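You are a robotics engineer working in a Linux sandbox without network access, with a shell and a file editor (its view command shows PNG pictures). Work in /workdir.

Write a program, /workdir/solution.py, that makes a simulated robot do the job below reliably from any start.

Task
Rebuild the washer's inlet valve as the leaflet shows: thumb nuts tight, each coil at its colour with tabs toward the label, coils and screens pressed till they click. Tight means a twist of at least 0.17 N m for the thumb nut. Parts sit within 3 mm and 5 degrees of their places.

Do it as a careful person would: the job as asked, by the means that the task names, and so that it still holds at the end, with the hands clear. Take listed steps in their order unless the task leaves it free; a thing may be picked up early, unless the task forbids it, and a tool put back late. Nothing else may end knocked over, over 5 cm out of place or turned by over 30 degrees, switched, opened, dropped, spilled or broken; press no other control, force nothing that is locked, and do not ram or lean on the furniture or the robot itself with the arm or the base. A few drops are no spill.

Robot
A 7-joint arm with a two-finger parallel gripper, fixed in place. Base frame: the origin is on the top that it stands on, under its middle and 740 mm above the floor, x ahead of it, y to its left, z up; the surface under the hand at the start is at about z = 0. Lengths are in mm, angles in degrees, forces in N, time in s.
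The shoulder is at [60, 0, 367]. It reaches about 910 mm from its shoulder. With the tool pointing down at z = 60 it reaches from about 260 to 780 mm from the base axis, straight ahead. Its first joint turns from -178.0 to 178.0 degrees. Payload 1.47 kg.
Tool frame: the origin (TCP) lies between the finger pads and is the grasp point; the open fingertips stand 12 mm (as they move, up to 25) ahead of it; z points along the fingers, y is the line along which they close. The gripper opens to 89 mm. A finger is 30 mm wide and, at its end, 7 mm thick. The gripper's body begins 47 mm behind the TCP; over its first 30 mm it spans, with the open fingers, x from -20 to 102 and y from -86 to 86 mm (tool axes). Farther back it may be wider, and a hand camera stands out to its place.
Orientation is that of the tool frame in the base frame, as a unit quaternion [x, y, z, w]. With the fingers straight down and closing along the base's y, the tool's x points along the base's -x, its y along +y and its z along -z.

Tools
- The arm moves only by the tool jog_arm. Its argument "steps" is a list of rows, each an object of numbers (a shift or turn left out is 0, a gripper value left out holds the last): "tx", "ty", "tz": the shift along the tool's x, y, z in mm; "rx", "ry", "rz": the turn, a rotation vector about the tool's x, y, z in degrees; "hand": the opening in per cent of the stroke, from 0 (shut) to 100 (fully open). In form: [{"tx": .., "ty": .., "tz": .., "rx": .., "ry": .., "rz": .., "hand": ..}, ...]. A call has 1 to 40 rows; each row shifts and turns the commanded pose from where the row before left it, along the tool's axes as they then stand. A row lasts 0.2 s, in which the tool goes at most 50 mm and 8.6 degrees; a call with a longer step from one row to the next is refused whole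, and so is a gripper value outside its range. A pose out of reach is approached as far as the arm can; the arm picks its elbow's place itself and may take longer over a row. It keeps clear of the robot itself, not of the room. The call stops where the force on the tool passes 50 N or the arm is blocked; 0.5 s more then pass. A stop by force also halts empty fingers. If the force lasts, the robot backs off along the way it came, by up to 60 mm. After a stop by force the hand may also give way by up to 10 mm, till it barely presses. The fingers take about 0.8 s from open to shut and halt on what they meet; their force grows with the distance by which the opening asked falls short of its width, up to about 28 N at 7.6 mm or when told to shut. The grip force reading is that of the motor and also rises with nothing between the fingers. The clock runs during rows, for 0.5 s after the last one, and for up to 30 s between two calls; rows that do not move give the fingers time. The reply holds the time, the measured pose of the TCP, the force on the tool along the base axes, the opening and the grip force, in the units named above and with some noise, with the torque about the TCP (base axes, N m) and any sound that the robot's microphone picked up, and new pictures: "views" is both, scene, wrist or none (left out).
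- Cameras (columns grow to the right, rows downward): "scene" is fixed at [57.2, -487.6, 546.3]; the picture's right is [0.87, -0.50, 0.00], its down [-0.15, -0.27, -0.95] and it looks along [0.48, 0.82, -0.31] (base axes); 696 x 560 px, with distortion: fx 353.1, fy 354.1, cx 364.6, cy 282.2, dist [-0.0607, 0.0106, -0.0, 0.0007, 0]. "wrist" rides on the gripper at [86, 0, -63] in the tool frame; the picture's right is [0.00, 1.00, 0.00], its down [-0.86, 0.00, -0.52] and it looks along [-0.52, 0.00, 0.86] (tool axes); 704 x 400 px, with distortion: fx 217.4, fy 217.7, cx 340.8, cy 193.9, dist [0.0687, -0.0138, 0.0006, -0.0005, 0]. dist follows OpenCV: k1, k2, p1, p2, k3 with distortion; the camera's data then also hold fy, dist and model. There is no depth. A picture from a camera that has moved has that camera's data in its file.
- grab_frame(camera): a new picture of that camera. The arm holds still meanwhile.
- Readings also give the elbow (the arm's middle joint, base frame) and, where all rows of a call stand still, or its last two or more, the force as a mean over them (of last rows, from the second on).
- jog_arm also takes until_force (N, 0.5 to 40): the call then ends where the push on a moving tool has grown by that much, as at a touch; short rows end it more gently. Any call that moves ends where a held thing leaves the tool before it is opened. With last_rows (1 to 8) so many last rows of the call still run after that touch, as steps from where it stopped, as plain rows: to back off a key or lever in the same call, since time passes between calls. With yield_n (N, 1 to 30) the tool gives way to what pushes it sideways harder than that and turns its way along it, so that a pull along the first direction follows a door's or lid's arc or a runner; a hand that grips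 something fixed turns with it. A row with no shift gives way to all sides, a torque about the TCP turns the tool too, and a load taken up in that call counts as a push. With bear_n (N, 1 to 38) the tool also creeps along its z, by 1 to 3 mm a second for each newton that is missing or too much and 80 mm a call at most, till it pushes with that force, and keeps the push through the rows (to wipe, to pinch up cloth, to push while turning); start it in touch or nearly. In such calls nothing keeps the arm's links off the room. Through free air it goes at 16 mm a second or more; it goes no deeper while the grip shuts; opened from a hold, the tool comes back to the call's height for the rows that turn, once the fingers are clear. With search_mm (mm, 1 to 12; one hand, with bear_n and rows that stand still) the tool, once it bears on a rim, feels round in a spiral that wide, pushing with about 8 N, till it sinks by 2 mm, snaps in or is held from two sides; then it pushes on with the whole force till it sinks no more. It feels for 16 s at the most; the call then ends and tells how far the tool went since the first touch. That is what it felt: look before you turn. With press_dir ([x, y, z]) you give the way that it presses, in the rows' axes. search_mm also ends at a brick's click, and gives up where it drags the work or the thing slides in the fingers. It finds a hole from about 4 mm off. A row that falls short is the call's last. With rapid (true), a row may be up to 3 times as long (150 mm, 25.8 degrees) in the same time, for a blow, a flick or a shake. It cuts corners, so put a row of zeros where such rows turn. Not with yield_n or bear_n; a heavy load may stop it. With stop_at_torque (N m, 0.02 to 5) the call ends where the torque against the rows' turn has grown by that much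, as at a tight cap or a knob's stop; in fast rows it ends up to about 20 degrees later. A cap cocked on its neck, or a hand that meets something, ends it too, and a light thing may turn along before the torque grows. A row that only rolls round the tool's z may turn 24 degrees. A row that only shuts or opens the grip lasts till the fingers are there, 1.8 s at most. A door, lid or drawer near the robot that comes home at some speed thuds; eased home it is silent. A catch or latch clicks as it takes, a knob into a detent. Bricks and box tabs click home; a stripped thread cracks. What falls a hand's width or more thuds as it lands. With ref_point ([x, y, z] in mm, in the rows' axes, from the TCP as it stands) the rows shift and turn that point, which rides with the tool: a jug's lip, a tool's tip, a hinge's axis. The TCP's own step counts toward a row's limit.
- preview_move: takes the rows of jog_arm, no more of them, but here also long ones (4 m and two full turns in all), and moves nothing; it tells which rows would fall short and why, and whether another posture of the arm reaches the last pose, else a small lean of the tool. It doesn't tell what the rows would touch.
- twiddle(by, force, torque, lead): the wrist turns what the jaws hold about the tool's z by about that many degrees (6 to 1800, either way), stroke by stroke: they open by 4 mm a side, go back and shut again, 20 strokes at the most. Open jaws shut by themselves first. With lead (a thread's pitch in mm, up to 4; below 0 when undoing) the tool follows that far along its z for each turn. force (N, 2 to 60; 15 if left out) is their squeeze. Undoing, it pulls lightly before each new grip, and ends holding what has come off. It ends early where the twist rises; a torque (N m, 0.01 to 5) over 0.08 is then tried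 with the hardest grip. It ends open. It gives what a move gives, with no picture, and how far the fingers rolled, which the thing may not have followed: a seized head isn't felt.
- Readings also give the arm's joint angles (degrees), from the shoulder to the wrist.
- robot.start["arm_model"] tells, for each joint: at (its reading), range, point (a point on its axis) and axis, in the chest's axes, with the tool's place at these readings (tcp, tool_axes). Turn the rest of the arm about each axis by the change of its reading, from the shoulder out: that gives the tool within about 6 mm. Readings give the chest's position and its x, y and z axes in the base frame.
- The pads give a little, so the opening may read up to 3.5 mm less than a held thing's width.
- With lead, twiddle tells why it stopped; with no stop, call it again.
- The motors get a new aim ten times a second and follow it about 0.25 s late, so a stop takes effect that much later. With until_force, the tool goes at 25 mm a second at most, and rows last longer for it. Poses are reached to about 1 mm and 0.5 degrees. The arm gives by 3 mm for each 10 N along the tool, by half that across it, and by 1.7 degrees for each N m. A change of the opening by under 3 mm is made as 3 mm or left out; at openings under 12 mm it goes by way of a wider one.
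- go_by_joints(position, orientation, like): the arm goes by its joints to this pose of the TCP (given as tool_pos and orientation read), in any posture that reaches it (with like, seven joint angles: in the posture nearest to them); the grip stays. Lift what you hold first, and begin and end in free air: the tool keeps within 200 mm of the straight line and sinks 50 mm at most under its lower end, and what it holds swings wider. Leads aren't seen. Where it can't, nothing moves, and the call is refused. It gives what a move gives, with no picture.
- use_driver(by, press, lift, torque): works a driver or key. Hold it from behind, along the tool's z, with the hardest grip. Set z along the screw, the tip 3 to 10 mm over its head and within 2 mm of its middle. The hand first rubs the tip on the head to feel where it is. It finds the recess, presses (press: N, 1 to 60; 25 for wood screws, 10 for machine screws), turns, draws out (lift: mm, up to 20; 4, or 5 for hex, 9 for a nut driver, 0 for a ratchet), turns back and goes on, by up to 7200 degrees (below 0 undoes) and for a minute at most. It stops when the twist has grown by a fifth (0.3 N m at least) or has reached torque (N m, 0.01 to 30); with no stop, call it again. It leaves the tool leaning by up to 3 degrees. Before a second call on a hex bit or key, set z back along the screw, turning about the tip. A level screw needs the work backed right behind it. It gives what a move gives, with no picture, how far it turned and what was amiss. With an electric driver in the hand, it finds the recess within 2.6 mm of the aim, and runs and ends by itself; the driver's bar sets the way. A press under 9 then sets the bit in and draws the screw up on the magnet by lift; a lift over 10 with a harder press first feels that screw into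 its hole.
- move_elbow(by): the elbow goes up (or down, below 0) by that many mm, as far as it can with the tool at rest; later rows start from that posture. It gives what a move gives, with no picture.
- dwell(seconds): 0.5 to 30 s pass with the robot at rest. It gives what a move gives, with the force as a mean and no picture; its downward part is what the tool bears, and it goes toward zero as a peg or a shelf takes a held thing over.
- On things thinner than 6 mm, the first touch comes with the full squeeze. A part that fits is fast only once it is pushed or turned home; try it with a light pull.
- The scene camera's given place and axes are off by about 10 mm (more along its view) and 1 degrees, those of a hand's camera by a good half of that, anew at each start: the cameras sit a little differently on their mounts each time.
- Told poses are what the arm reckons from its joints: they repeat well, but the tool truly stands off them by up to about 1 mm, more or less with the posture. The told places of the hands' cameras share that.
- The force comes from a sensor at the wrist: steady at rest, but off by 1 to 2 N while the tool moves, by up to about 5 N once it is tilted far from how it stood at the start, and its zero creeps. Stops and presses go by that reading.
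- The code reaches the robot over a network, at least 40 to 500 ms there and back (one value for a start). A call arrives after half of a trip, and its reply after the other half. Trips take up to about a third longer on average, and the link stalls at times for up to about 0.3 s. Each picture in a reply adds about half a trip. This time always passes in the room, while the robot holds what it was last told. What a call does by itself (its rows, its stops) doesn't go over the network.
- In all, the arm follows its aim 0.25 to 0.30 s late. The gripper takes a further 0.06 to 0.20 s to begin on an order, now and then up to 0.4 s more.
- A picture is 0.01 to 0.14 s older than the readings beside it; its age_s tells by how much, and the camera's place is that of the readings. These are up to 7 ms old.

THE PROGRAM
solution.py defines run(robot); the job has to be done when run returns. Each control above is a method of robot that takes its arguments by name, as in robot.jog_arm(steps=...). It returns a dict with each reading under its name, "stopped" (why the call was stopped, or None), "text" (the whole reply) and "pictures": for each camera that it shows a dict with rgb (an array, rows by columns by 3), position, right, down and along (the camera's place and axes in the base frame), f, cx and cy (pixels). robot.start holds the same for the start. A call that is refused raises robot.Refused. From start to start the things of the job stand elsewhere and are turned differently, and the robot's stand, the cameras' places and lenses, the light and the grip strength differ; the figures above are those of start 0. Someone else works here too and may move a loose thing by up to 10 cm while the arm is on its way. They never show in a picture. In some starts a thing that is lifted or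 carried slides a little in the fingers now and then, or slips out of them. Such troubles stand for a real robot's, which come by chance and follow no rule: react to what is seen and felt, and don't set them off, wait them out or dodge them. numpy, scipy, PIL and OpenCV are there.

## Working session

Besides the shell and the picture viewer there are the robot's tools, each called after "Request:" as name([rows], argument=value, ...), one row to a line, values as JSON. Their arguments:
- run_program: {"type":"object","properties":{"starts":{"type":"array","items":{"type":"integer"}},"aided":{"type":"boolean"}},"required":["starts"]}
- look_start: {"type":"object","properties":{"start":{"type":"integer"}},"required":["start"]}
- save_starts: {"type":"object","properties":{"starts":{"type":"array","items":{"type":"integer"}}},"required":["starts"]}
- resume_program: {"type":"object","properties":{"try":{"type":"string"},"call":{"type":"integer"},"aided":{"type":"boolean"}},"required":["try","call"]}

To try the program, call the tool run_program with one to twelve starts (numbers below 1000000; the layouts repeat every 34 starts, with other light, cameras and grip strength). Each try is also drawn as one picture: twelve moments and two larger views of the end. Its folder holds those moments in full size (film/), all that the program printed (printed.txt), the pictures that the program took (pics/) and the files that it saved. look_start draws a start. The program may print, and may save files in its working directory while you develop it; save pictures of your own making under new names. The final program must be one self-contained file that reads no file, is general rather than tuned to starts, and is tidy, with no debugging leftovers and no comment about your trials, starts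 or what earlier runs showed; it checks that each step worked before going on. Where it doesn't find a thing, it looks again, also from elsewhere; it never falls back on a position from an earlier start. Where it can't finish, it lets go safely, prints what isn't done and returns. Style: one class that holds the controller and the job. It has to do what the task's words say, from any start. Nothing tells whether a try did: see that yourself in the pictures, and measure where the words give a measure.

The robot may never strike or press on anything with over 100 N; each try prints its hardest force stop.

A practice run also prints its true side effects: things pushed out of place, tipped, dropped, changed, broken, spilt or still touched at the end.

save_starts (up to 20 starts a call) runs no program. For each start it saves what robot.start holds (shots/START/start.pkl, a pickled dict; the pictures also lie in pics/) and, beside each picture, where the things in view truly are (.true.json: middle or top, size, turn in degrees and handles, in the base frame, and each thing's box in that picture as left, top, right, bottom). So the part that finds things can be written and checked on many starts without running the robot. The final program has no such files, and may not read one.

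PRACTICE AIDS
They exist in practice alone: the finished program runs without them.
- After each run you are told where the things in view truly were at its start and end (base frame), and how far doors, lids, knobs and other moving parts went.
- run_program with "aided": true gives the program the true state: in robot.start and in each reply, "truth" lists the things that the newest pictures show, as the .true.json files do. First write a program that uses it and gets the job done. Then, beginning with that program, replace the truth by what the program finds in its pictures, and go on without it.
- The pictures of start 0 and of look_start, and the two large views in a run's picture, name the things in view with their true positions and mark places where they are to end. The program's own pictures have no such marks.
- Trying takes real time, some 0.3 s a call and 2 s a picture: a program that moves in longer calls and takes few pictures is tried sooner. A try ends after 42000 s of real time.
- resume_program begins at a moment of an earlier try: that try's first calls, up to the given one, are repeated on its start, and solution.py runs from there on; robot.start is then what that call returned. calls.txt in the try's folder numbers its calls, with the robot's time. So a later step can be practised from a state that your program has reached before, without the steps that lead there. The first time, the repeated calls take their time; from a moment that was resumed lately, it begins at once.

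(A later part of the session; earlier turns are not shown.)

```bash
cd /workdir/dev && ls -la && cat mk.sh && cat p1_geom.py
```

```text
total 164
drwxr-xr-x 2 agent agent  4096 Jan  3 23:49 .
drwxr-xr-x 9 agent agent  4096 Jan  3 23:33 ..
-rw-r--r-- 1 agent agent  3560 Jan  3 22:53 ba.py
-rw-r--r-- 1 agent agent  1518 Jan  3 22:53 ba1.py
-rw-r--r-- 1 agent agent  2104 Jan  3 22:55 ba2.py
-rw-r--r-- 1 agent agent  4109 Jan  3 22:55 ba3.py
-rw-r--r-- 1 agent agent  2379 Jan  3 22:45 base0.py
-rw-r--r-- 1 agent agent  1596 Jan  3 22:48 base1.py
-rw-r--r-- 1 agent agent   976 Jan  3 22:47 cam.py
-rw-r--r-- 1 agent agent  2934 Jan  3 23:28 devlog.py
-rw-r--r-- 1 agent agent     0 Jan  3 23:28 log.txt
-rw-r--r-- 1 agent agent   140 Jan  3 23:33 mk.sh
-rw-r--r-- 1 agent agent   911 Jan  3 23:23 mont.py
-rw-r--r-- 1 agent agent  2087 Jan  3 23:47 off.py
-rw-r--r-- 1 agent agent 16391 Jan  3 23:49 p1_geom.py
-rw-r--r-- 1 agent agent  6106 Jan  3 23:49 p2_find.py
-rw-r--r-- 1 agent agent 13262 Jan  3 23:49 p3_arm.py
-rw-r--r-- 1 agent agent  8556 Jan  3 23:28 p3_old.py
-rw-r--r-- 1 agent agent 16745 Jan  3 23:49 p4_job.py
-rw-r--r-- 1 agent agent  2041 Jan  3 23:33 plan_test.py
-rw-r--r-- 1 agent agent  1624 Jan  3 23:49 shapefit.py
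-rw-r--r-- 1 agent agent  4797 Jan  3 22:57 t1.py
-rw-r--r-- 1 agent agent   750 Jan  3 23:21 t2.py
-rw-r--r-- 1 agent agent   303 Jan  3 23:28 t3.py
-rw-r--r-- 1 agent agent   557 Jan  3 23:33 t4.py
-rw-r--r-- 1 agent agent   639 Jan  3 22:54 v1.py
cd /workdir/dev; cat p1_geom.py p2_find.py p3_arm.py p4_job.py devlog.py ${1:-t4.py} > ../solution.py; python3 -m py_compile ../solution.py
"""Rebuilds a washer's inlet valve with a 7-joint arm and its wrist camera.

Lengths are in mm, angles in degrees and forces in N, in the base frame unless said otherwise.
"""
import re
from collections import namedtuple
from itertools import cycle, islice, permutations, product
from types import SimpleNamespace

import cv2
import numpy as np
from scipy.optimize import least_squares
from scipy.spatial import cKDTree
from scipy.spatial.transform import Rotation

# --------------------------------------------------------------------------- shapes

X, Y, Z = np.eye(3)

# A thing is a named shape at a place p with axes R. A shape is a list of upright cylinders and
# boxes, given by two corners; one without height is a mark or a hole's edge.
Thing = namedtuple("Thing", "kind p R")
Solid = namedtuple("Solid", "round low high tint")


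def cylinder(radius, z0, z1, x=0.0, y=0.0, tint=None):
    return Solid(True, np.array([x - radius, y - radius, z0], float),
                 np.array([x + radius, y + radius, z1], float), tint)


def box(x0, x1, y0, y1, z0, z1, tint=None):
    return Solid(False, np.array([x0, y0, z0], float), np.array([x1, y1, z1], float), tint)


CUPS, STUDS, PORTS = (-40.0, 0.0, 40.0), (-80.0, 80.0), (-32.0, 32.0)
PORT_Y, LABEL_Y, LABEL_Z = 52.0, -45.2, 14.5
COLOURS = ("red", "yellow", "blue")

SHAPES = {
    "valve": [box(-100, 100, -61.5, 71.5, 0, 13.2), box(-62.6, 62.6, -60.2, -37.9, LABEL_Z, LABEL_Z)]
    + [box(x - 17, x + 17, LABEL_Y - 5.3, LABEL_Y + 5.3, LABEL_Z, LABEL_Z) for x in CUPS]
    + [cylinder(r, z0, z1, x) for x in CUPS for r, z0, z1 in ((17, 14, 47), (13.5, 47, 47))]
    + [cylinder(r, z0, z1, x, PORT_Y) for x in PORTS for r, z0, z1 in ((12.2, 36, 50), (9.85, 50, 50))]
    + [cylinder(r, z0, z1, x) for x in STUDS for r, z0, z1 in ((9, 14, 47), (2.5, 47, 61))],
    "diaphragm": [cylinder(12.1, 0.5, 3.5, tint="orange"), cylinder(5.9, 3.5, 12, tint="white")],
    "guide tube": [cylinder(12.4, 0, 3, tint="white"), cylinder(9, 3, 11, tint="white"),
                   cylinder(5.4, 11, 38.7, tint="white"), cylinder(4, 40, 40)],
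    "retainer plate": [box(-93, 93, -16.8, 16.8, 0, 1.3), box(-93, 93, -16.8, -15.3, 1.3, 7.5),
                       box(-93, 93, 15.3, 16.8, 1.3, 7.5)]
    + [cylinder(10, 1.3, 1.3, x) for x in CUPS] + [cylinder(3.4, 1.3, 1.3, x) for x in STUDS],
    "thumb nut": [cylinder(6, 0, 7.6), cylinder(11.5, 7.6, 16.9, tint="brass"), cylinder(2.55, 16.9, 16.9)],
    "screen": [cylinder(8.8, 0, 8.4), cylinder(12.4, 8.4, 10.3, tint="green"), cylinder(7.6, 10.3, 19.9)],
    **{colour + " coil": [box(-13.4, 13.4, -13.8, 13.8, 0, 24, tint=colour), cylinder(6, 24, 24),
                          box(-8.8, 8.8, -13.7, -8.6, 24, 27.9), box(2, 8.2, -11.7, -10.9, 27.9, 35.7),
                          box(-8.2, -2, -11.7, -10.9, 27.9, 35.7)] for colour in COLOURS},
}
# A shape's core is what looks the same however the shape is turned about its axis.
SHAPES.update({kind + " core": [solid for solid in shape if solid.round and not (solid.low + solid.high)[:2].any()]
               for kind, shape in SHAPES.items()})

# How a part is handled: its width at the grip, the fingertips' height over its base, in how many ways it may be
# turned on its seat (0 for any), the seat's height, the rise that clears the seat, and its height in its tray.
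Handling = namedtuple("Handling", "width grip_z ways seat_z entry tray_z")
HANDLING = {
    "diaphragm": Handling(12.0, 4.8, 0, 40.0, 7.0, 5.0),
    "guide tube": Handling(11.0, 16.0, 0, 44.0, 9.0, 5.0),
    "retainer plate": Handling(33.6, 1.0, 2, 47.0, 37.0, 13.0),
    "thumb nut": Handling(23.0, 8.5, 0, 48.5, 13.0, 5.0),
    "screen": Handling(15.5, 11.7, 0, 42.0, 8.0, 5.0),
    **{colour + " coil": Handling(28.0, 9.0, 1, 55.5, 29.0, 5.0) for colour in COLOURS},
}

# Each tint's hue, how far from it a hue may lie, and the least saturation.
TINTS = {"red": (2, 20, 0.1), "orange": (17, 14, 0.3), "yellow": (56, 10, 0.2), "green": (131, 35, 0.2),
         "blue": (211, 25, 0.2), "brass": (48, 25, 0.1)}


def turn(vector):
    """The rotation matrix of a rotation vector."""
    return cv2.Rodrigues(np.radians(np.asarray(vector, float)))[0]


def turn_of(matrix):
    """The rotation vector of a rotation matrix."""
    return Rotation.from_matrix(matrix).as_rotvec(degrees=True)


def norm(vectors):
    return np.linalg.norm(vectors, axis=-1)


def heading(vector):
    return float(np.degrees(np.arctan2(vector[1], vector[0])))


def angle_between(a, b):
    return float(np.degrees(np.arccos(np.clip(a @ b, -1, 1))))


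def wrap(angle):
    return (angle + 180) % 360 - 180


def grid(*axes):
    return np.stack(np.meshgrid(*axes, indexing="ij"), -1).reshape(-1, len(axes)).astype(float)


def spread(limit, step):
    count = int(round(limit / step))
    return np.arange(-count, count + 1) * step


def bounds(kind):
    return np.min([solid.low for solid in SHAPES[kind]], 0), np.max([solid.high for solid in SHAPES[kind]], 0)


def middle_of(thing):
    return thing.p + thing.R @ np.mean(bounds(thing.kind), 0)


def spun(thing, vector):
    """The thing turned about its middle."""
    pivot, spin = middle_of(thing), turn(vector)
    return Thing(thing.kind, pivot + spin @ (thing.p - pivot), spin @ thing.R)


def placed(thing, p, R):
    """A thing given in a frame at p with axes R, in the base frame."""
    return Thing(thing.kind, p + R @ thing.p, R @ thing.R)


def relative(thing, p, R):
    """A thing as seen from a frame at p with axes R."""
    return Thing(thing.kind, (thing.p - p) @ R, R.T @ thing.R)


def overlap(a, b):
    """Whether, seen from above, the middle of either thing lies on the other."""
    def covers(thing, point):
        low, high = bounds(thing.kind)
        local = ((point - middle_of(thing)) * [1, 1, 0]) @ thing.R
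        return (np.abs(local) < (high - low) / 2 + 6).all()

    return covers(a, middle_of(b)) or covers(b, middle_of(a))


def tool_axes(yaw, lean=0.0):
    """Fingers down, the camera looking along yaw; a positive lean swings the tips that way."""
    return turn(Z * yaw) @ turn(-Y * lean) @ np.diag([-1.0, 1.0, -1.0])


def tip_reach(opening):
    """How far the fingertips stand ahead of the TCP: they swing on 50 mm links."""
    return float(np.sqrt(50 ** 2 - ((opening - 20) / 2) ** 2) - 25)


def hand_shape(opening):
    """The fingers and their links, in the tool frame."""
    tip, half, solids = tip_reach(opening), opening / 2, []
    for wide, outer, z0, z1 in ((15, 7, tip - 16, tip), (15, 13, tip - 38, tip - 16),
                                (16, 24, tip - 58, tip - 38), (18, 40, tip - 90, tip - 58)):
        solids += [box(-wide, wide, half, half + outer, z0, z1), box(-wide, wide, -half - outer, -half, z0, z1)]
    return solids


def outline(shape, eye, spacing):
    """Points on a shape's edges and silhouettes as seen from eye, with their tangents."""
    points, tangents = [], []

    def add_line(a, b):
        length = norm(b - a)
        count = int(min(length / spacing, 6 + length / (4 * spacing)))
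        if count:
            points.append(a + (b - a) * ((np.arange(count) + 0.8) / (count + 0.6))[:, None])
            tangents.append(np.tile((b - a) / length, (count, 1)))

    for solid in shape:
        middle, half = (solid.low + solid.high) / 2, (solid.high - solid.low) / 2
        levels = {solid.low[2], solid.high[2]}
        if solid.round:
            a = np.linspace(0, 2 * np.pi, max(10, int(2 * np.pi * half[0] / spacing)), endpoint=False)
            for z in levels:
                points.append(np.c_[middle[0] + half[0] * np.cos(a), middle[1] + half[0] * np.sin(a), 0 * a + z])
                tangents.append(np.c_[-np.sin(a), np.cos(a), 0 * a])
            towards = (eye - middle)[:2]
            a = np.arctan2(towards[1], towards[0]) + np.array([-1, 1]) * np.arccos(min(1, half[0] / norm(towards)))
            corners = middle[:2] + half[0] * np.c_[np.cos(a), np.sin(a)]
        else:
            corners = middle[:2] + half[:2] * np.array([[-1, -1], [1, -1], [1, 1], [-1, 1]])
            for z in levels:
                for i in range(4):
                    add_line(np.r_[corners[i - 1], z], np.r_[corners[i], z])
        for corner in corners:
            add_line(np.r_[corner, solid.low[2]], np.r_[corner, solid.high[2]])
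    return np.vstack(points), np.vstack(tangents)


def hidden(shape, points, eye, grow):
    """Which points the shape, grown by a margin, hides from eye."""
    sight = eye - points
    sight[np.abs(sight) < 1e-9] = 1e-9
    result = np.zeros(len(points), bool)
    for solid in shape:
        if solid.low[2] == solid.high[2]:
            continue
        a, b = (solid.low - grow - points) / sight, (solid.high + grow - points) / sight
        enter, leave = np.minimum(a, b), np.maximum(a, b)
        if solid.round:
            radius = (solid.high[0] - solid.low[0]) / 2 + grow
            offset = (points - (solid.low + solid.high) / 2)[:, :2]
            square, mixed = (sight[:, :2] ** 2).sum(1), (offset * sight[:, :2]).sum(1)
            root = np.sqrt(np.maximum(mixed ** 2 - square * ((offset ** 2).sum(1) - radius ** 2), 0))
            enter[:, :2], leave[:, :2] = ((-mixed - root) / square)[:, None], ((-mixed + root) / square)[:, None]
        result |= np.maximum(enter.max(1), 0) < np.minimum(leave.min(1), 1)
    return result


def distance(shape, points):
    """The signed distance of each point from a shape."""
    result = np.full(len(points), np.inf)
    for solid in shape:
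        offset, half = np.abs(points - (solid.low + solid.high) / 2), (solid.high - solid.low) / 2
        excess = np.c_[norm(offset[:, :2]) - half[0], offset[:, 2] - half[2]] if solid.round else offset - half
        result = np.minimum(result, norm(np.maximum(excess, 0)) + np.minimum(excess.max(1), 0))
    return result


# --------------------------------------------------------------------------- pictures

def make_view(picture, mount):
    """A picture with its corrected camera and its edge directions."""
    smooth = cv2.GaussianBlur(picture["rgb"].astype(np.float32), (0, 0), 0.6)
    dx, dy = (cv2.Sobel(smooth, -1, *order, scale=1 / 8) for order in ((1, 0), (0, 1)))
    xx, yy, xy = (dx * dx).sum(2), (dy * dy).sum(2), (dx * dy).sum(2)
    view = SimpleNamespace(
        rgb=smooth, edges=np.dstack([xx - yy, 2 * xy]) / (xx + yy + 60)[..., None], cover=[],
        told_p=np.array(picture["position"], float),
        told_R=turn(turn_of(np.array([picture["right"], picture["down"], picture["along"]], float).T)),
        focal=np.array([picture["f"], picture.get("fy", picture["f"])]),
        centre=np.array([picture["cx"], picture["cy"]]), dist=np.array(picture.get("dist", np.zeros(5)), float))
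    remount(view, mount)
    return view


def remount(view, mount):
    view.p, view.R = view.told_p + view.told_R @ mount[:3], view.told_R @ turn(mount[3:])


def project(view, points):
    """Pixels of points; those behind or far beside the camera land outside the picture."""
    local = (points - view.p) @ view.R
    depth = np.maximum(local[..., 2], 1e-3)
    x, y = local[..., 0] / depth, local[..., 1] / depth
    r2 = x * x + y * y
    k1, k2, p1, p2, k3 = view.dist
    gain = 1 + r2 * (k1 + r2 * (k2 + r2 * k3))
    pixels = np.stack([x * gain + 2 * p1 * x * y + p2 * (r2 + 2 * x * x),
                       y * gain + 2 * p2 * x * y + p1 * (r2 + 2 * y * y)], -1) * view.focal + view.centre
    pixels[r2 > 3.6] = -100
    return pixels


def rays(view, pixels):
    """The directions in which pixels look, scaled to a depth of one."""
    matrix = np.array([[view.focal[0], 0, view.centre[0]], [0, view.focal[1], view.centre[1]], [0, 0, 1]])
    flat = cv2.undistortPoints(np.asarray(pixels, float).reshape(-1, 1, 2), matrix, view.dist)[:, 0]
    return np.c_[flat, np.ones(len(flat))] @ view.R.T


def in_picture(view, pixels, margin=4):
    return ((pixels > margin) & (pixels < np.array(view.rgb.shape[1::-1]) - 1 - margin)).all(-1)


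def sample(image, pixels, mode=cv2.INTER_LINEAR):
    return cv2.remap(image, pixels.astype(np.float32), None, mode)


def unobstructed(view, points, others=()):
    """Which points lie in the picture, clear of the fingers and of the other things."""
    clear = in_picture(view, project(view, points))
    for shape, p, R in view.cover + [(SHAPES[other.kind], other.p, other.R) for other in others]:
        clear &= ~hidden(shape, (points - p) @ R, (view.p - p) @ R, 0.4)
    return clear


def seen_edges(view, thing, others=(), spacing=2.0):
    """A thing's visible edge points and their normals in the picture."""
    shape, eye = SHAPES[thing.kind], (view.p - thing.p) @ thing.R
    points, tangents = outline(shape, eye, spacing)
    keep = ~hidden(shape, points, eye, -0.25)
    points, tangents = points[keep] @ thing.R.T + thing.p, tangents[keep] @ thing.R.T
    keep = unobstructed(view, points, others)
    along = project(view, points[keep] + 0.1 * tangents[keep]) - project(view, points[keep])
    return points[keep], along[:, ::-1] * [1, -1] / (norm(along)[:, None] + 1e-9)


def edge_scores(view, thing, shifts, others=(), spacing=2.0):
    """For each shift of a thing, how well its edges lie on the picture's (about 0 to 1)."""
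    points, normals = seen_edges(view, thing, others, spacing)
    if len(points) < 12:
        return np.zeros(len(shifts))
    doubled = np.c_[normals[:, 0] ** 2 - normals[:, 1] ** 2, 2 * normals[:, 0] * normals[:, 1]]
    return np.concatenate([(sample(view.edges, project(view, points + some[:, None])) * doubled).sum(2).mean(1)
                           for some in np.array_split(shifts, len(shifts) // 400 + 1)])


def edge_score(view, thing, others=()):
    return float(edge_scores(view, thing, np.zeros((1, 3)), others)[0])


def best_shift(view, guesses, shifts, others=(), spacing=3.0):
    """The best of several guesses at a thing, each tried at all the shifts."""
    scores = np.array([edge_scores(view, guess, shifts, others, spacing) for guess in guesses])
    i, j = np.unravel_index(scores.argmax(), scores.shape)
    return guesses[i]._replace(p=guesses[i].p + shifts[j])


def nearest_edges(view, pixels, normals, reach):
    """Offsets along the normals to the best edge within reach, and weights for them."""
    steps = np.arange(-reach - 0.5, reach + 0.51, 0.25)
    profile = sample(view.rgb, pixels[:, None] + normals[:, None] * steps[:, None], cv2.INTER_CUBIC)
    slope, steps = norm(profile[:, 4:] - profile[:, :-4]), steps[3:-3]
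    before, here, after = slope[:, :-2], slope[:, 1:-1], slope[:, 2:]
    merit = np.sqrt(here) * ((here >= before) & (here > after) & (here > 6)) * np.exp(-0.7 * (steps / reach) ** 2)
    best = np.arange(len(pixels)), merit.argmax(1)
    bend = np.minimum(before[best] - 2 * here[best] + after[best], -1e-6)
    offsets = steps[best[1]] + np.clip(0.125 * (before[best] - after[best]) / bend, -0.25, 0.25)
    return offsets, (merit[best] > 0) * here[best] / (here[best] + 12)


def fit(views, thing, shift_play, turn_play, others=(), axes=np.eye(3), reaches=(2.5, 2.0, 1.5, 1.25)):
    """Fits a thing's edges to the pictures'. The plays say how freely it may move along or about the axes."""
    play, moved = np.r_[shift_play, turn_play] + 1e-6, np.zeros(6)
    for reach in reaches:
        pivot, rows = middle_of(thing), [np.zeros((0, 8))]
        for view in views:
            points, normals = seen_edges(view, thing, others)
            if len(points) >= 12:
                pixels = project(view, points)
                motions = list(axes.T) + [np.cross(np.radians(axis), points - pivot) for axis in axes.T]
                slopes = [((project(view, points + 0.01 * m) - pixels) * normals).sum(1) * 100 for m in motions]
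                rows.append(np.array([*slopes, *nearest_edges(view, pixels, normals, reach)]).T)
        rows = np.vstack(rows)
        slopes, offsets, weights, step = rows[:, :6], rows[:, 6], rows[:, 7], np.zeros(6)
        for scale in (reach, reach / 2, reach / 3, reach / 4):
            trust = weights / (1 + ((offsets - slopes @ step) / scale) ** 2)
            step = np.linalg.solve(slopes.T * trust @ slopes + np.diag(play ** -2.0),
                                   slopes.T * trust @ offsets - moved / play ** 2)
        moved += step
        thing = spun(thing, axes @ step[3:])
        thing = thing._replace(p=thing.p + axes @ step[:3])
    return thing
```

```bash
cd /workdir/dev && cat p2_find.py && cat p3_arm.py
```

```text
# --------------------------------------------------------------------------- finding things

def has_tint(colours, tint, saturation=0.0):
    """Which pixels of an image have that tint."""
    hue, chroma, value = np.moveaxis(cv2.cvtColor(np.float32(colours) / 255, cv2.COLOR_RGB2HSV), -1, 0)
    if tint == "white":
        return (chroma < 0.24) & (value > 0.33)
    middle, width, least = TINTS[tint]
    glare = (value > 0.85) & (tint == "brass")
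    return (np.abs(wrap(hue - middle)) < width) & (chroma > max(least, saturation)) | glare


def tint_score(view, thing, others=()):
    """The share of a thing's visible surface that has the right tint, for the tint that fares worst."""
    shape, matches = SHAPES[thing.kind], {}
    angles = np.radians(np.arange(15, 360, 30))
    for solid in (solid for solid in shape if solid.tint):
        ring = np.c_[np.cos(angles), np.sin(angles)]
        ring /= 1 if solid.round else np.abs(ring).max(1)[:, None]
        points = np.vstack([np.c_[ring * r, 0 * angles + z] for r, z in ((0.8, 1), (1, 0), (0.8, -1))])
        points = (solid.low + solid.high + points * (solid.high - solid.low)) / 2
        points = points[~hidden(shape, points, (view.p - thing.p) @ thing.R, -0.25)] @ thing.R.T + thing.p
        points = points[unobstructed(view, points, others)]
        if len(points):
            found = has_tint(sample(view.rgb, project(view, points)[None]), solid.tint)[0]
            matches.setdefault(solid.tint, []).extend(found)
    return min((np.mean(found) for found in matches.values()), default=1.0)


def likeness(view, thing, others=()):
    """How well a thing's edges and tints match the picture (about 0 to 1)."""
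    return edge_score(view, thing, others) * min(1.0, tint_score(view, thing, others) / 0.5)


def blobs(view, tint, level):
    """The middles of the well saturated patches of a tint, taken to lie at that height."""
    _, _, stats, middles = cv2.connectedComponentsWithStats(np.uint8(has_tint(view.rgb, tint, 0.27)))
    directions = rays(view, middles)[1:][stats[1:, cv2.CC_STAT_AREA] > 8]
    return [view.p + ray * (level - view.p[2]) / ray[2] for ray in directions if ray[2] < -0.3]


def sight_axes(view, point):
    """Axes whose z is the line of sight to a point."""
    along = (point - view.p) / norm(point - view.p)
    right = np.cross(view.R[:, 1], along)
    right /= norm(right)
    return np.array([right, np.cross(along, right), along]).T


def match_valve(view, guess, span, yaw_span, fitted=(), others=()):
    """The valve fitted to a picture, searched for within span of a guess, and its score."""
    def around(valve):
        return [placed(part, valve.p, valve.R) for part in fitted] + list(others)

    axes, step = sight_axes(view, guess.p), max(1.5, norm(guess.p - view.p) / 110)
    for shifts, yaws in ((grid(spread(span, step), spread(span, step), spread(span, 3 * step)), spread(yaw_span, 2)),
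                         (grid(spread(1, 0.5), spread(1, 0.5), spread(2, 1)) * step, spread(1, 1))):
        guess = best_shift(view, [spun(guess, Z * yaw) for yaw in yaws], shifts @ axes.T, around(guess), 5.0)
    seen = fit([view], guess, [5, 5, 5], [0.3, 0.3, 2], around(guess), reaches=(2.5, 2, 1.5, 1.25, 1))
    return seen, edge_score(view, seen, around(seen))


def detect_valve(view, level, fitted=(), others=()):
    """The likeliest valve in a picture and its score, starting from the red and blue on its label."""
    guesses = []
    for red, blue in product(blobs(view, "red", level + LABEL_Z), blobs(view, "blue", level + LABEL_Z)):
        for red_x, blue_x in permutations(CUPS, 2):
            scale = abs(blue_x - red_x) / max(norm(blue - red), 1)
            if abs(scale - 1) < 0.15:
                R = turn(Z * heading((blue - red) * (blue_x - red_x)))
                guesses.append(Thing("valve", (red + blue) / 2 - R @ [(red_x + blue_x) / 2, LABEL_Y, LABEL_Z], R))
    return max((match_valve(view, guess, 16, 4, fitted, others) for guess in guesses),
               key=lambda match: match[1], default=(None, 0.0))


def detect(view, kind, centre, radius, others=()):
    """Upright parts of a kind that may stand within radius of centre, at its height, with their likeness."""
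    tile, peaks, found = grid(spread(15, 1.5), spread(15, 1.5), [0]), [], []
    spots = centre + grid(spread(radius, 30), spread(radius, 30), [0])
    for spot in spots[(norm(spots - centre) <= radius + 15) & in_picture(view, project(view, spots), 12)]:
        scores = edge_scores(view, Thing(kind + " core", spot, np.eye(3)), tile)
        peak = Thing(kind, spot + tile[scores.argmax()], np.eye(3))
        if scores.max() > 0.3 and tint_score(view, peak) > 0.25:
            peaks.append((scores.max(), peak))
    yaws = range(0, 180, 3) if "plate" in kind else range(0, 360, 6) if "coil" in kind else [0]
    for _, peak in sorted(peaks, key=lambda item: -item[0])[:12]:
        thing = best_shift(view, [spun(peak, Z * yaw) for yaw in yaws], grid(spread(1, 1), spread(1, 1), [0]))
        thing = fit([view], thing, [2, 2, 0], [0, 0, 3 * (len(yaws) > 1)], others, reaches=(2, 1.5))
        found.append((likeness(view, thing, others), thing))
    return found


def stereo_points(first, *shifted):
    """Points on the edges in a picture, placed by pictures from beside it that look the same way."""
    rows, columns = np.nonzero(cv2.Canny(np.uint8(first.rgb), 20, 45))
    found = []
    for pixels in np.array_split(np.c_[columns, rows][::len(rows) // 14000 + 1, None], 20):
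        points, cost = first.p + rays(first, pixels)[:, None] / np.linspace(1e-5, 1 / 170, 120)[:, None], 0
        for view in shifted:
            seen = project(view, points)
            for offset in grid(spread(3, 1.5), spread(3, 1.5)):
                cost += np.abs(sample(view.rgb, seen + offset) - sample(first.rgb, pixels + offset)) @ np.ones(3)
        best = cost.argmin(1)
        rival = np.where(np.abs(np.arange(cost.shape[1]) - best[:, None]) > 4, cost, np.inf).min(1)
        found.append(points[np.arange(len(points)), best][cost.min(1) < 0.7 * rival])
    return np.vstack(found)


# --------------------------------------------------------------------------- the robot

WRIST = [cylinder(50, -300, -85), box(-20, 20, -45, 45, -85, -47), box(62, 104, -20, 20, -125, -46)]
PLATFORM = [box(-135, 135, -130, 215, 60, 109)]
CARRY_HEIGHT = 150.0


class ValveBuilder:
    """Drives the arm and rebuilds the valve."""

    def __init__(self, robot):
        self.robot = robot
        self.note(robot.start)
        self.aim_p, self.aim_R = self.p, self.R
        model, chest = robot.start["arm_model"], np.array(robot.start["chest position"], float)
        self.joint_zero, self.joint_range = np.array(model["at"]), np.array(model["range"])
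        self.joint_points, self.joint_axes = np.array(model["point"]) + chest, np.array(model["axis"])
        self.zero_p, self.zero_R = np.array(model["tcp"]) + chest, np.array(model["tool_axes"]).T
        self.shoulder = self.joint_points[0]
        camera = robot.start["pictures"]["wrist"]
        self.camera_at, self.camera_along = (camera["position"] - self.p) @ self.R, camera["along"] @ self.R
        self.mount = np.zeros(6)
        self.valve = None
        self.loose, self.fitted, self.tall = [], [], np.zeros((0, 3))
        self.held, self.missed = None, {}

    # ----------------------------------------------------------------------- kinematics

    def forward(self, joints):
        """The tool's pose and the joints' points and axes at these joint angles."""
        R, p, points, axes = np.eye(3), np.zeros(3), [], []
        for point, axis, angle in zip(self.joint_points, self.joint_axes, joints - self.joint_zero):
            points.append(R @ point + p)
            axes.append(R @ axis)
            spin = turn(axis * angle)
            p, R = p + R @ (point - spin @ point), R @ spin
        return R @ self.zero_p + p, R @ self.zero_R, np.array(points), np.array(axes)

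    def posture(self, p, R, margin=1.0):
        """Joint angles for a pose with the elbow straight up, or None if it's beyond easy reach."""
        joints = np.array([heading(p - 247 * R[:, 2] - self.shoulder), 10, 0, 115, 0, 55, 0])
        joints[6] = wrap(heading(self.forward(joints)[1][:, 1]) - heading(R[:, 1]))
        free = [0, 1, 3, 4, 5, 6]
        for _ in range(40):
            now_p, now_R, points, axes = self.forward(joints)
            error = np.r_[p - now_p, 200 * cv2.Rodrigues(R @ now_R.T)[0].ravel()]
            if norm(error) < 0.3:
                joints[6] = wrap(joints[6])
                room = np.minimum(joints - self.joint_range[:, 0], self.joint_range[:, 1] - joints)
                return joints if room.min() > margin and joints[3] > 39 + margin else None
            slopes = np.vstack([np.cross(axes, now_p - points).T, 200 * axes.T])[:, free]
            step = np.degrees(np.linalg.solve(slopes.T @ slopes + 50 * np.eye(6), slopes.T @ error))
            joints[free] += step * min(1, 20 / np.abs(step).max())
        return None

    # ----------------------------------------------------------------------- moving

    def note(self, reply):
        self.reply = reply
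        self.p, self.R = np.array(reply["tool_pos"], float), Rotation.from_quat(reply["orientation"]).as_matrix()
        self.opening = reply["gripper_width"]
        return reply

    def rows_to(self, p, R, step, turn_step=8.0):
        shift, spin = p - self.aim_p, turn_of(self.aim_R.T @ R)
        count = int(max(1, np.ceil(norm(shift) / step), np.ceil(norm(spin) / turn_step)))
        rows = [np.r_[shift @ (self.aim_R @ turn(spin * i / count)), spin] / count for i in range(count)]
        return [dict(zip(("tx", "ty", "tz", "rx", "ry", "rz"), map(float, row))) for row in rows]

    def glide(self, p, R=None, step=30.0, settle=0, **options):
        """Moves the tool in a straight line; says whether it got there without a stop."""
        R = self.aim_R if R is None else R
        rows = self.rows_to(p, R, step) + [{}] * settle
        for first in range(0, len(rows), 40):
            if self.note(self.robot.jog_arm(steps=rows[first:first + 40], **options))["stopped"]:
                way = (p - self.aim_p) / max(norm(p - self.aim_p), 1e-6)
                self.aim_p = self.aim_p + way * (way @ (self.p - self.aim_p))
                self.adopt_pose(1.5, 0.7)
                return False
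        self.aim_p, self.aim_R = p, R
        return True

    def adopt_pose(self, shift=0.0, angle=0.0):
        """Takes the measured pose as the commanded one where they differ by more than this."""
        if norm(self.p - self.aim_p) > shift:
            self.aim_p = self.p
        if norm(turn_of(self.aim_R.T @ self.R)) > angle:
            self.aim_R = self.R

    def swing(self, p, R):
        """Goes through free air to a pose, elbow up; says whether it got there."""
        joints = self.posture(p, R)
        if joints is None:
            return False
        try:
            self.note(self.robot.go_by_joints(position=p.tolist(), like=joints.tolist(),
                                              orientation=Rotation.from_matrix(R).as_quat().tolist()))
        except self.robot.Refused:
            return False
        self.aim_p, self.aim_R = p, R
        self.adopt_pose(4, 2)
        return not self.reply["stopped"] and norm(self.p - p) < 4

    def set_opening(self, width):
        self.note(self.robot.jog_arm(steps=[{"hand": float(np.clip(width / 0.89, 0, 100))}]))

    def rest(self):
        self.note(self.robot.dwell(seconds=0.5))

    # ----------------------------------------------------------------------- keeping clear

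    def assembly(self):
        """The valve and the parts that are on it."""
        return [self.valve] + [placed(part, self.valve.p, self.valve.R) for part in self.fitted]

    def in_hand(self):
        """The held part where it now is, as a list of none or one."""
        return [placed(self.held, self.p, self.R)] if self.held else []

    def obstacles(self):
        """Points on all that the hand must miss, each with a berth to give it."""
        groups = [(self.tall, 22), (outline(PLATFORM, self.p, 2)[0], 3)]
        for thing in self.loose + (self.assembly() if self.valve else []):
            groups.append((outline(SHAPES[thing.kind], 1e3 * X, 3)[0] @ thing.R.T + thing.p, 0))
        return np.vstack([np.c_[points, np.full(len(points), berth)] for points, berth in groups])

    @staticmethod
    def clearance(obstacles, p, R, opening, load=()):
        """How far the hand at this pose stays from the obstacles, up to 60 mm."""
        local = (obstacles[:, :3] - p) @ R
        near = (norm(local[:, :2]) < 200) & (local[:, 2] < 130)
        gaps = distance(hand_shape(opening) + WRIST + list(load), local[near]) - obstacles[near, 3]
        return gaps.min(initial=60.0)

    def route(self, p, R):
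        """Where to leave and where to arrive for a swing to a pose: as low as has room all the way."""
        obstacles, load, best = self.obstacles(), [], (-np.inf, None)
        if self.held:
            corners = grid(*np.transpose(bounds(self.held.kind))) @ self.held.R.T + self.held.p
            load = [Solid(False, corners.min(0), corners.max(0), None)]
        for height in CARRY_HEIGHT + np.array([0, 40, 90, 150, 220, 290]) + (self.valve.p[2] if self.valve else 0):
            ends = [(at - axes[:, 2] * min(0, at[2] - height) / axes[2, 2], axes)
                    for at, axes in ((self.aim_p, self.aim_R), (p, R))]
            first, last = (self.posture(*end) for end in ends)
            if last is None:
                continue
            way = np.linspace(self.reply["joint angles"] if first is None else first, last, 16)
            room = [self.clearance(obstacles, *self.forward(joints)[:2], self.opening, load) for joints in way]
            if min(room) > 15:
                return ends[0][0], ends[1][0]
            best = max(best, (min(room), (ends[0][0], ends[1][0])), key=lambda item: item[0])
        return best[1] if best[0] > 0 else None

    def travel(self, p, R):
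        """Backs out along the tool, swings over and comes in along the tool; says whether it got there."""
        ends = self.route(p, R) if self.posture(p, R) is not None else None
        if ends is None or (norm(ends[0] - self.aim_p) > 1 and not self.glide(ends[0])):
            return False
        return self.swing(ends[1], R) and (norm(p - ends[1]) < 0.1 or self.glide(p, step=20))

    # ----------------------------------------------------------------------- looking

    def look(self):
        """A wrist picture, taken once the arm is still."""
        self.note(self.robot.jog_arm(steps=[{}], views="wrist"))
        view = make_view(self.reply["pictures"]["wrist"], self.mount)
        view.cover = [(hand_shape(self.opening), self.p, self.R)]
        return view

    def views_of(self, target, stances):
        """Pictures of target from those stances (range, roll, lean) that have room; roll 0 faces the robot."""
        for range_, roll, lean in stances:
            R = tool_axes(heading(self.shoulder - target) + roll, lean)
            p = target - R @ (self.camera_at + range_ * self.camera_along)
            if self.clearance(self.obstacles(), p, R, self.opening) > 16 and self.travel(p, R):
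                yield self.look()

    def spot_valve(self):
        """Looks down from high up, farther and farther to both sides, till the valve is seen."""
        start = heading(self.p - self.shoulder)
        self.glide(np.r_[self.aim_p[:2], 400], step=45)
        for reach, bearing in product((450, 600, 300), (0, -30, 30, -65, 65, -100, 100, -140, 140)):
            target = self.shoulder * [1, 1, 0] + turn(Z * (start + bearing)) @ X * reach
            for view in self.views_of(target, [(500, 0, -22)]):
                valve, score = detect_valve(view, 0)
                log('spot', valve, score)
                if score > 0.42:
                    self.valve = valve
                    return
        raise RuntimeError("the valve is nowhere to be seen")

    def stereo_sets(self):
        """Pictures from high over the valve in four directions, each with two more from a step aside."""
        sets = []
        for view in self.views_of(self.valve.p, [(520, roll, -22) for roll in (135, 45, -45, -135)]):
            sets.append([view])
            origin = self.aim_p
            for axis in view.R.T[:2]:
                self.glide(origin + 50 * axis * np.sign(axis @ (self.shoulder - origin)))
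                sets[-1].append(self.look())
        if len(sets) < 2:
            raise RuntimeError("the valve's surroundings can't be seen")
        return sets

    def map_surroundings(self, sets):
        """Finds what stands tall around the valve: points on which two sets of pictures agree."""
        for view in sum(sets, []):
            remount(view, self.mount)
        clouds, agreed = [stereo_points(*views) for views in sets], []
        for i, points in enumerate(clouds):
            offsets = points - self.valve.p
            points = points[(offsets[:, 2] > 60) & (offsets[:, 2] < 330) & (norm(offsets[:, :2]) > 110)
                            & (distance(PLATFORM, points) > 40)]
            rest = cKDTree(np.vstack(clouds[:i] + clouds[i + 1:]))
            agreed.append(points[rest.query_ball_point(points, 35, return_length=True) > 8])
        self.tall = np.vstack(agreed)
        log('tall', len(sets), len(self.tall))

    def calibrate(self):
        """Views the valve from several sides to find both its place and the camera's true seat."""
        sightings = []

        def misfit(x):
            errors, R = [x[:3] / 10, x[3:6] / 0.6, x[9:11] / 0.08], turn(x[9:] * [1, 1, 0]) @ turn(Z * x[11])
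            for each, seen in sightings:
                remount(each, x[:6])
                seen = placed(seen, each.p, each.R)
                errors += [(seen.p + 40 * seen.R[:, 2] - x[6:9] - 40 * R[:, 2]) / 0.25, turn_of(seen.R @ R.T) / 0.12]
            return np.concatenate(errors)

        stances = [(190, 0, -10), (160, 100, 0), (160, 130, -25), (160, 20, 5), (160, -70, -25), (160, -110, 0),
                   (180, -40, 0), (180, 60, -15), (200, 150, -10), (200, -150, -10), (220, 50, 0), (220, 0, -30)]
        for view in self.views_of(self.valve.p + 45 * Z, stances):
            valve, score = match_valve(view, self.valve, 30 if len(sightings) < 3 else 12, 2)
            log('match', score, valve)
            if score < 0.45:
                continue
            valve = fit([view], valve, [5, 5, 5], [1, 1, 2], reaches=(2.5, 2, 1.5, 1.25, 1))
            sightings.append((view, relative(valve, view.p, view.R)))
            solved = least_squares(misfit, np.r_[self.mount, valve.p, 0, 0, heading(valve.R[:, 0])],
                                   loss="soft_l1", f_scale=2)
            self.mount, self.valve = solved.x[:6], Thing("valve", solved.x[6:9], turn(Z * solved.x[11]))
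            log('calib', edge_score(view, valve), self.mount, self.valve.p, solved.x[9:], np.abs(solved.fun).max())
            if np.abs(solved.fun).max() > 8:
                sightings.pop(int(np.abs(solved.fun[8:]).argmax() // 6))
            elif len(sightings) >= 6:
                break
        if len(sightings) < 4:
            raise RuntimeError("the valve can't be seen well enough from close by")
```

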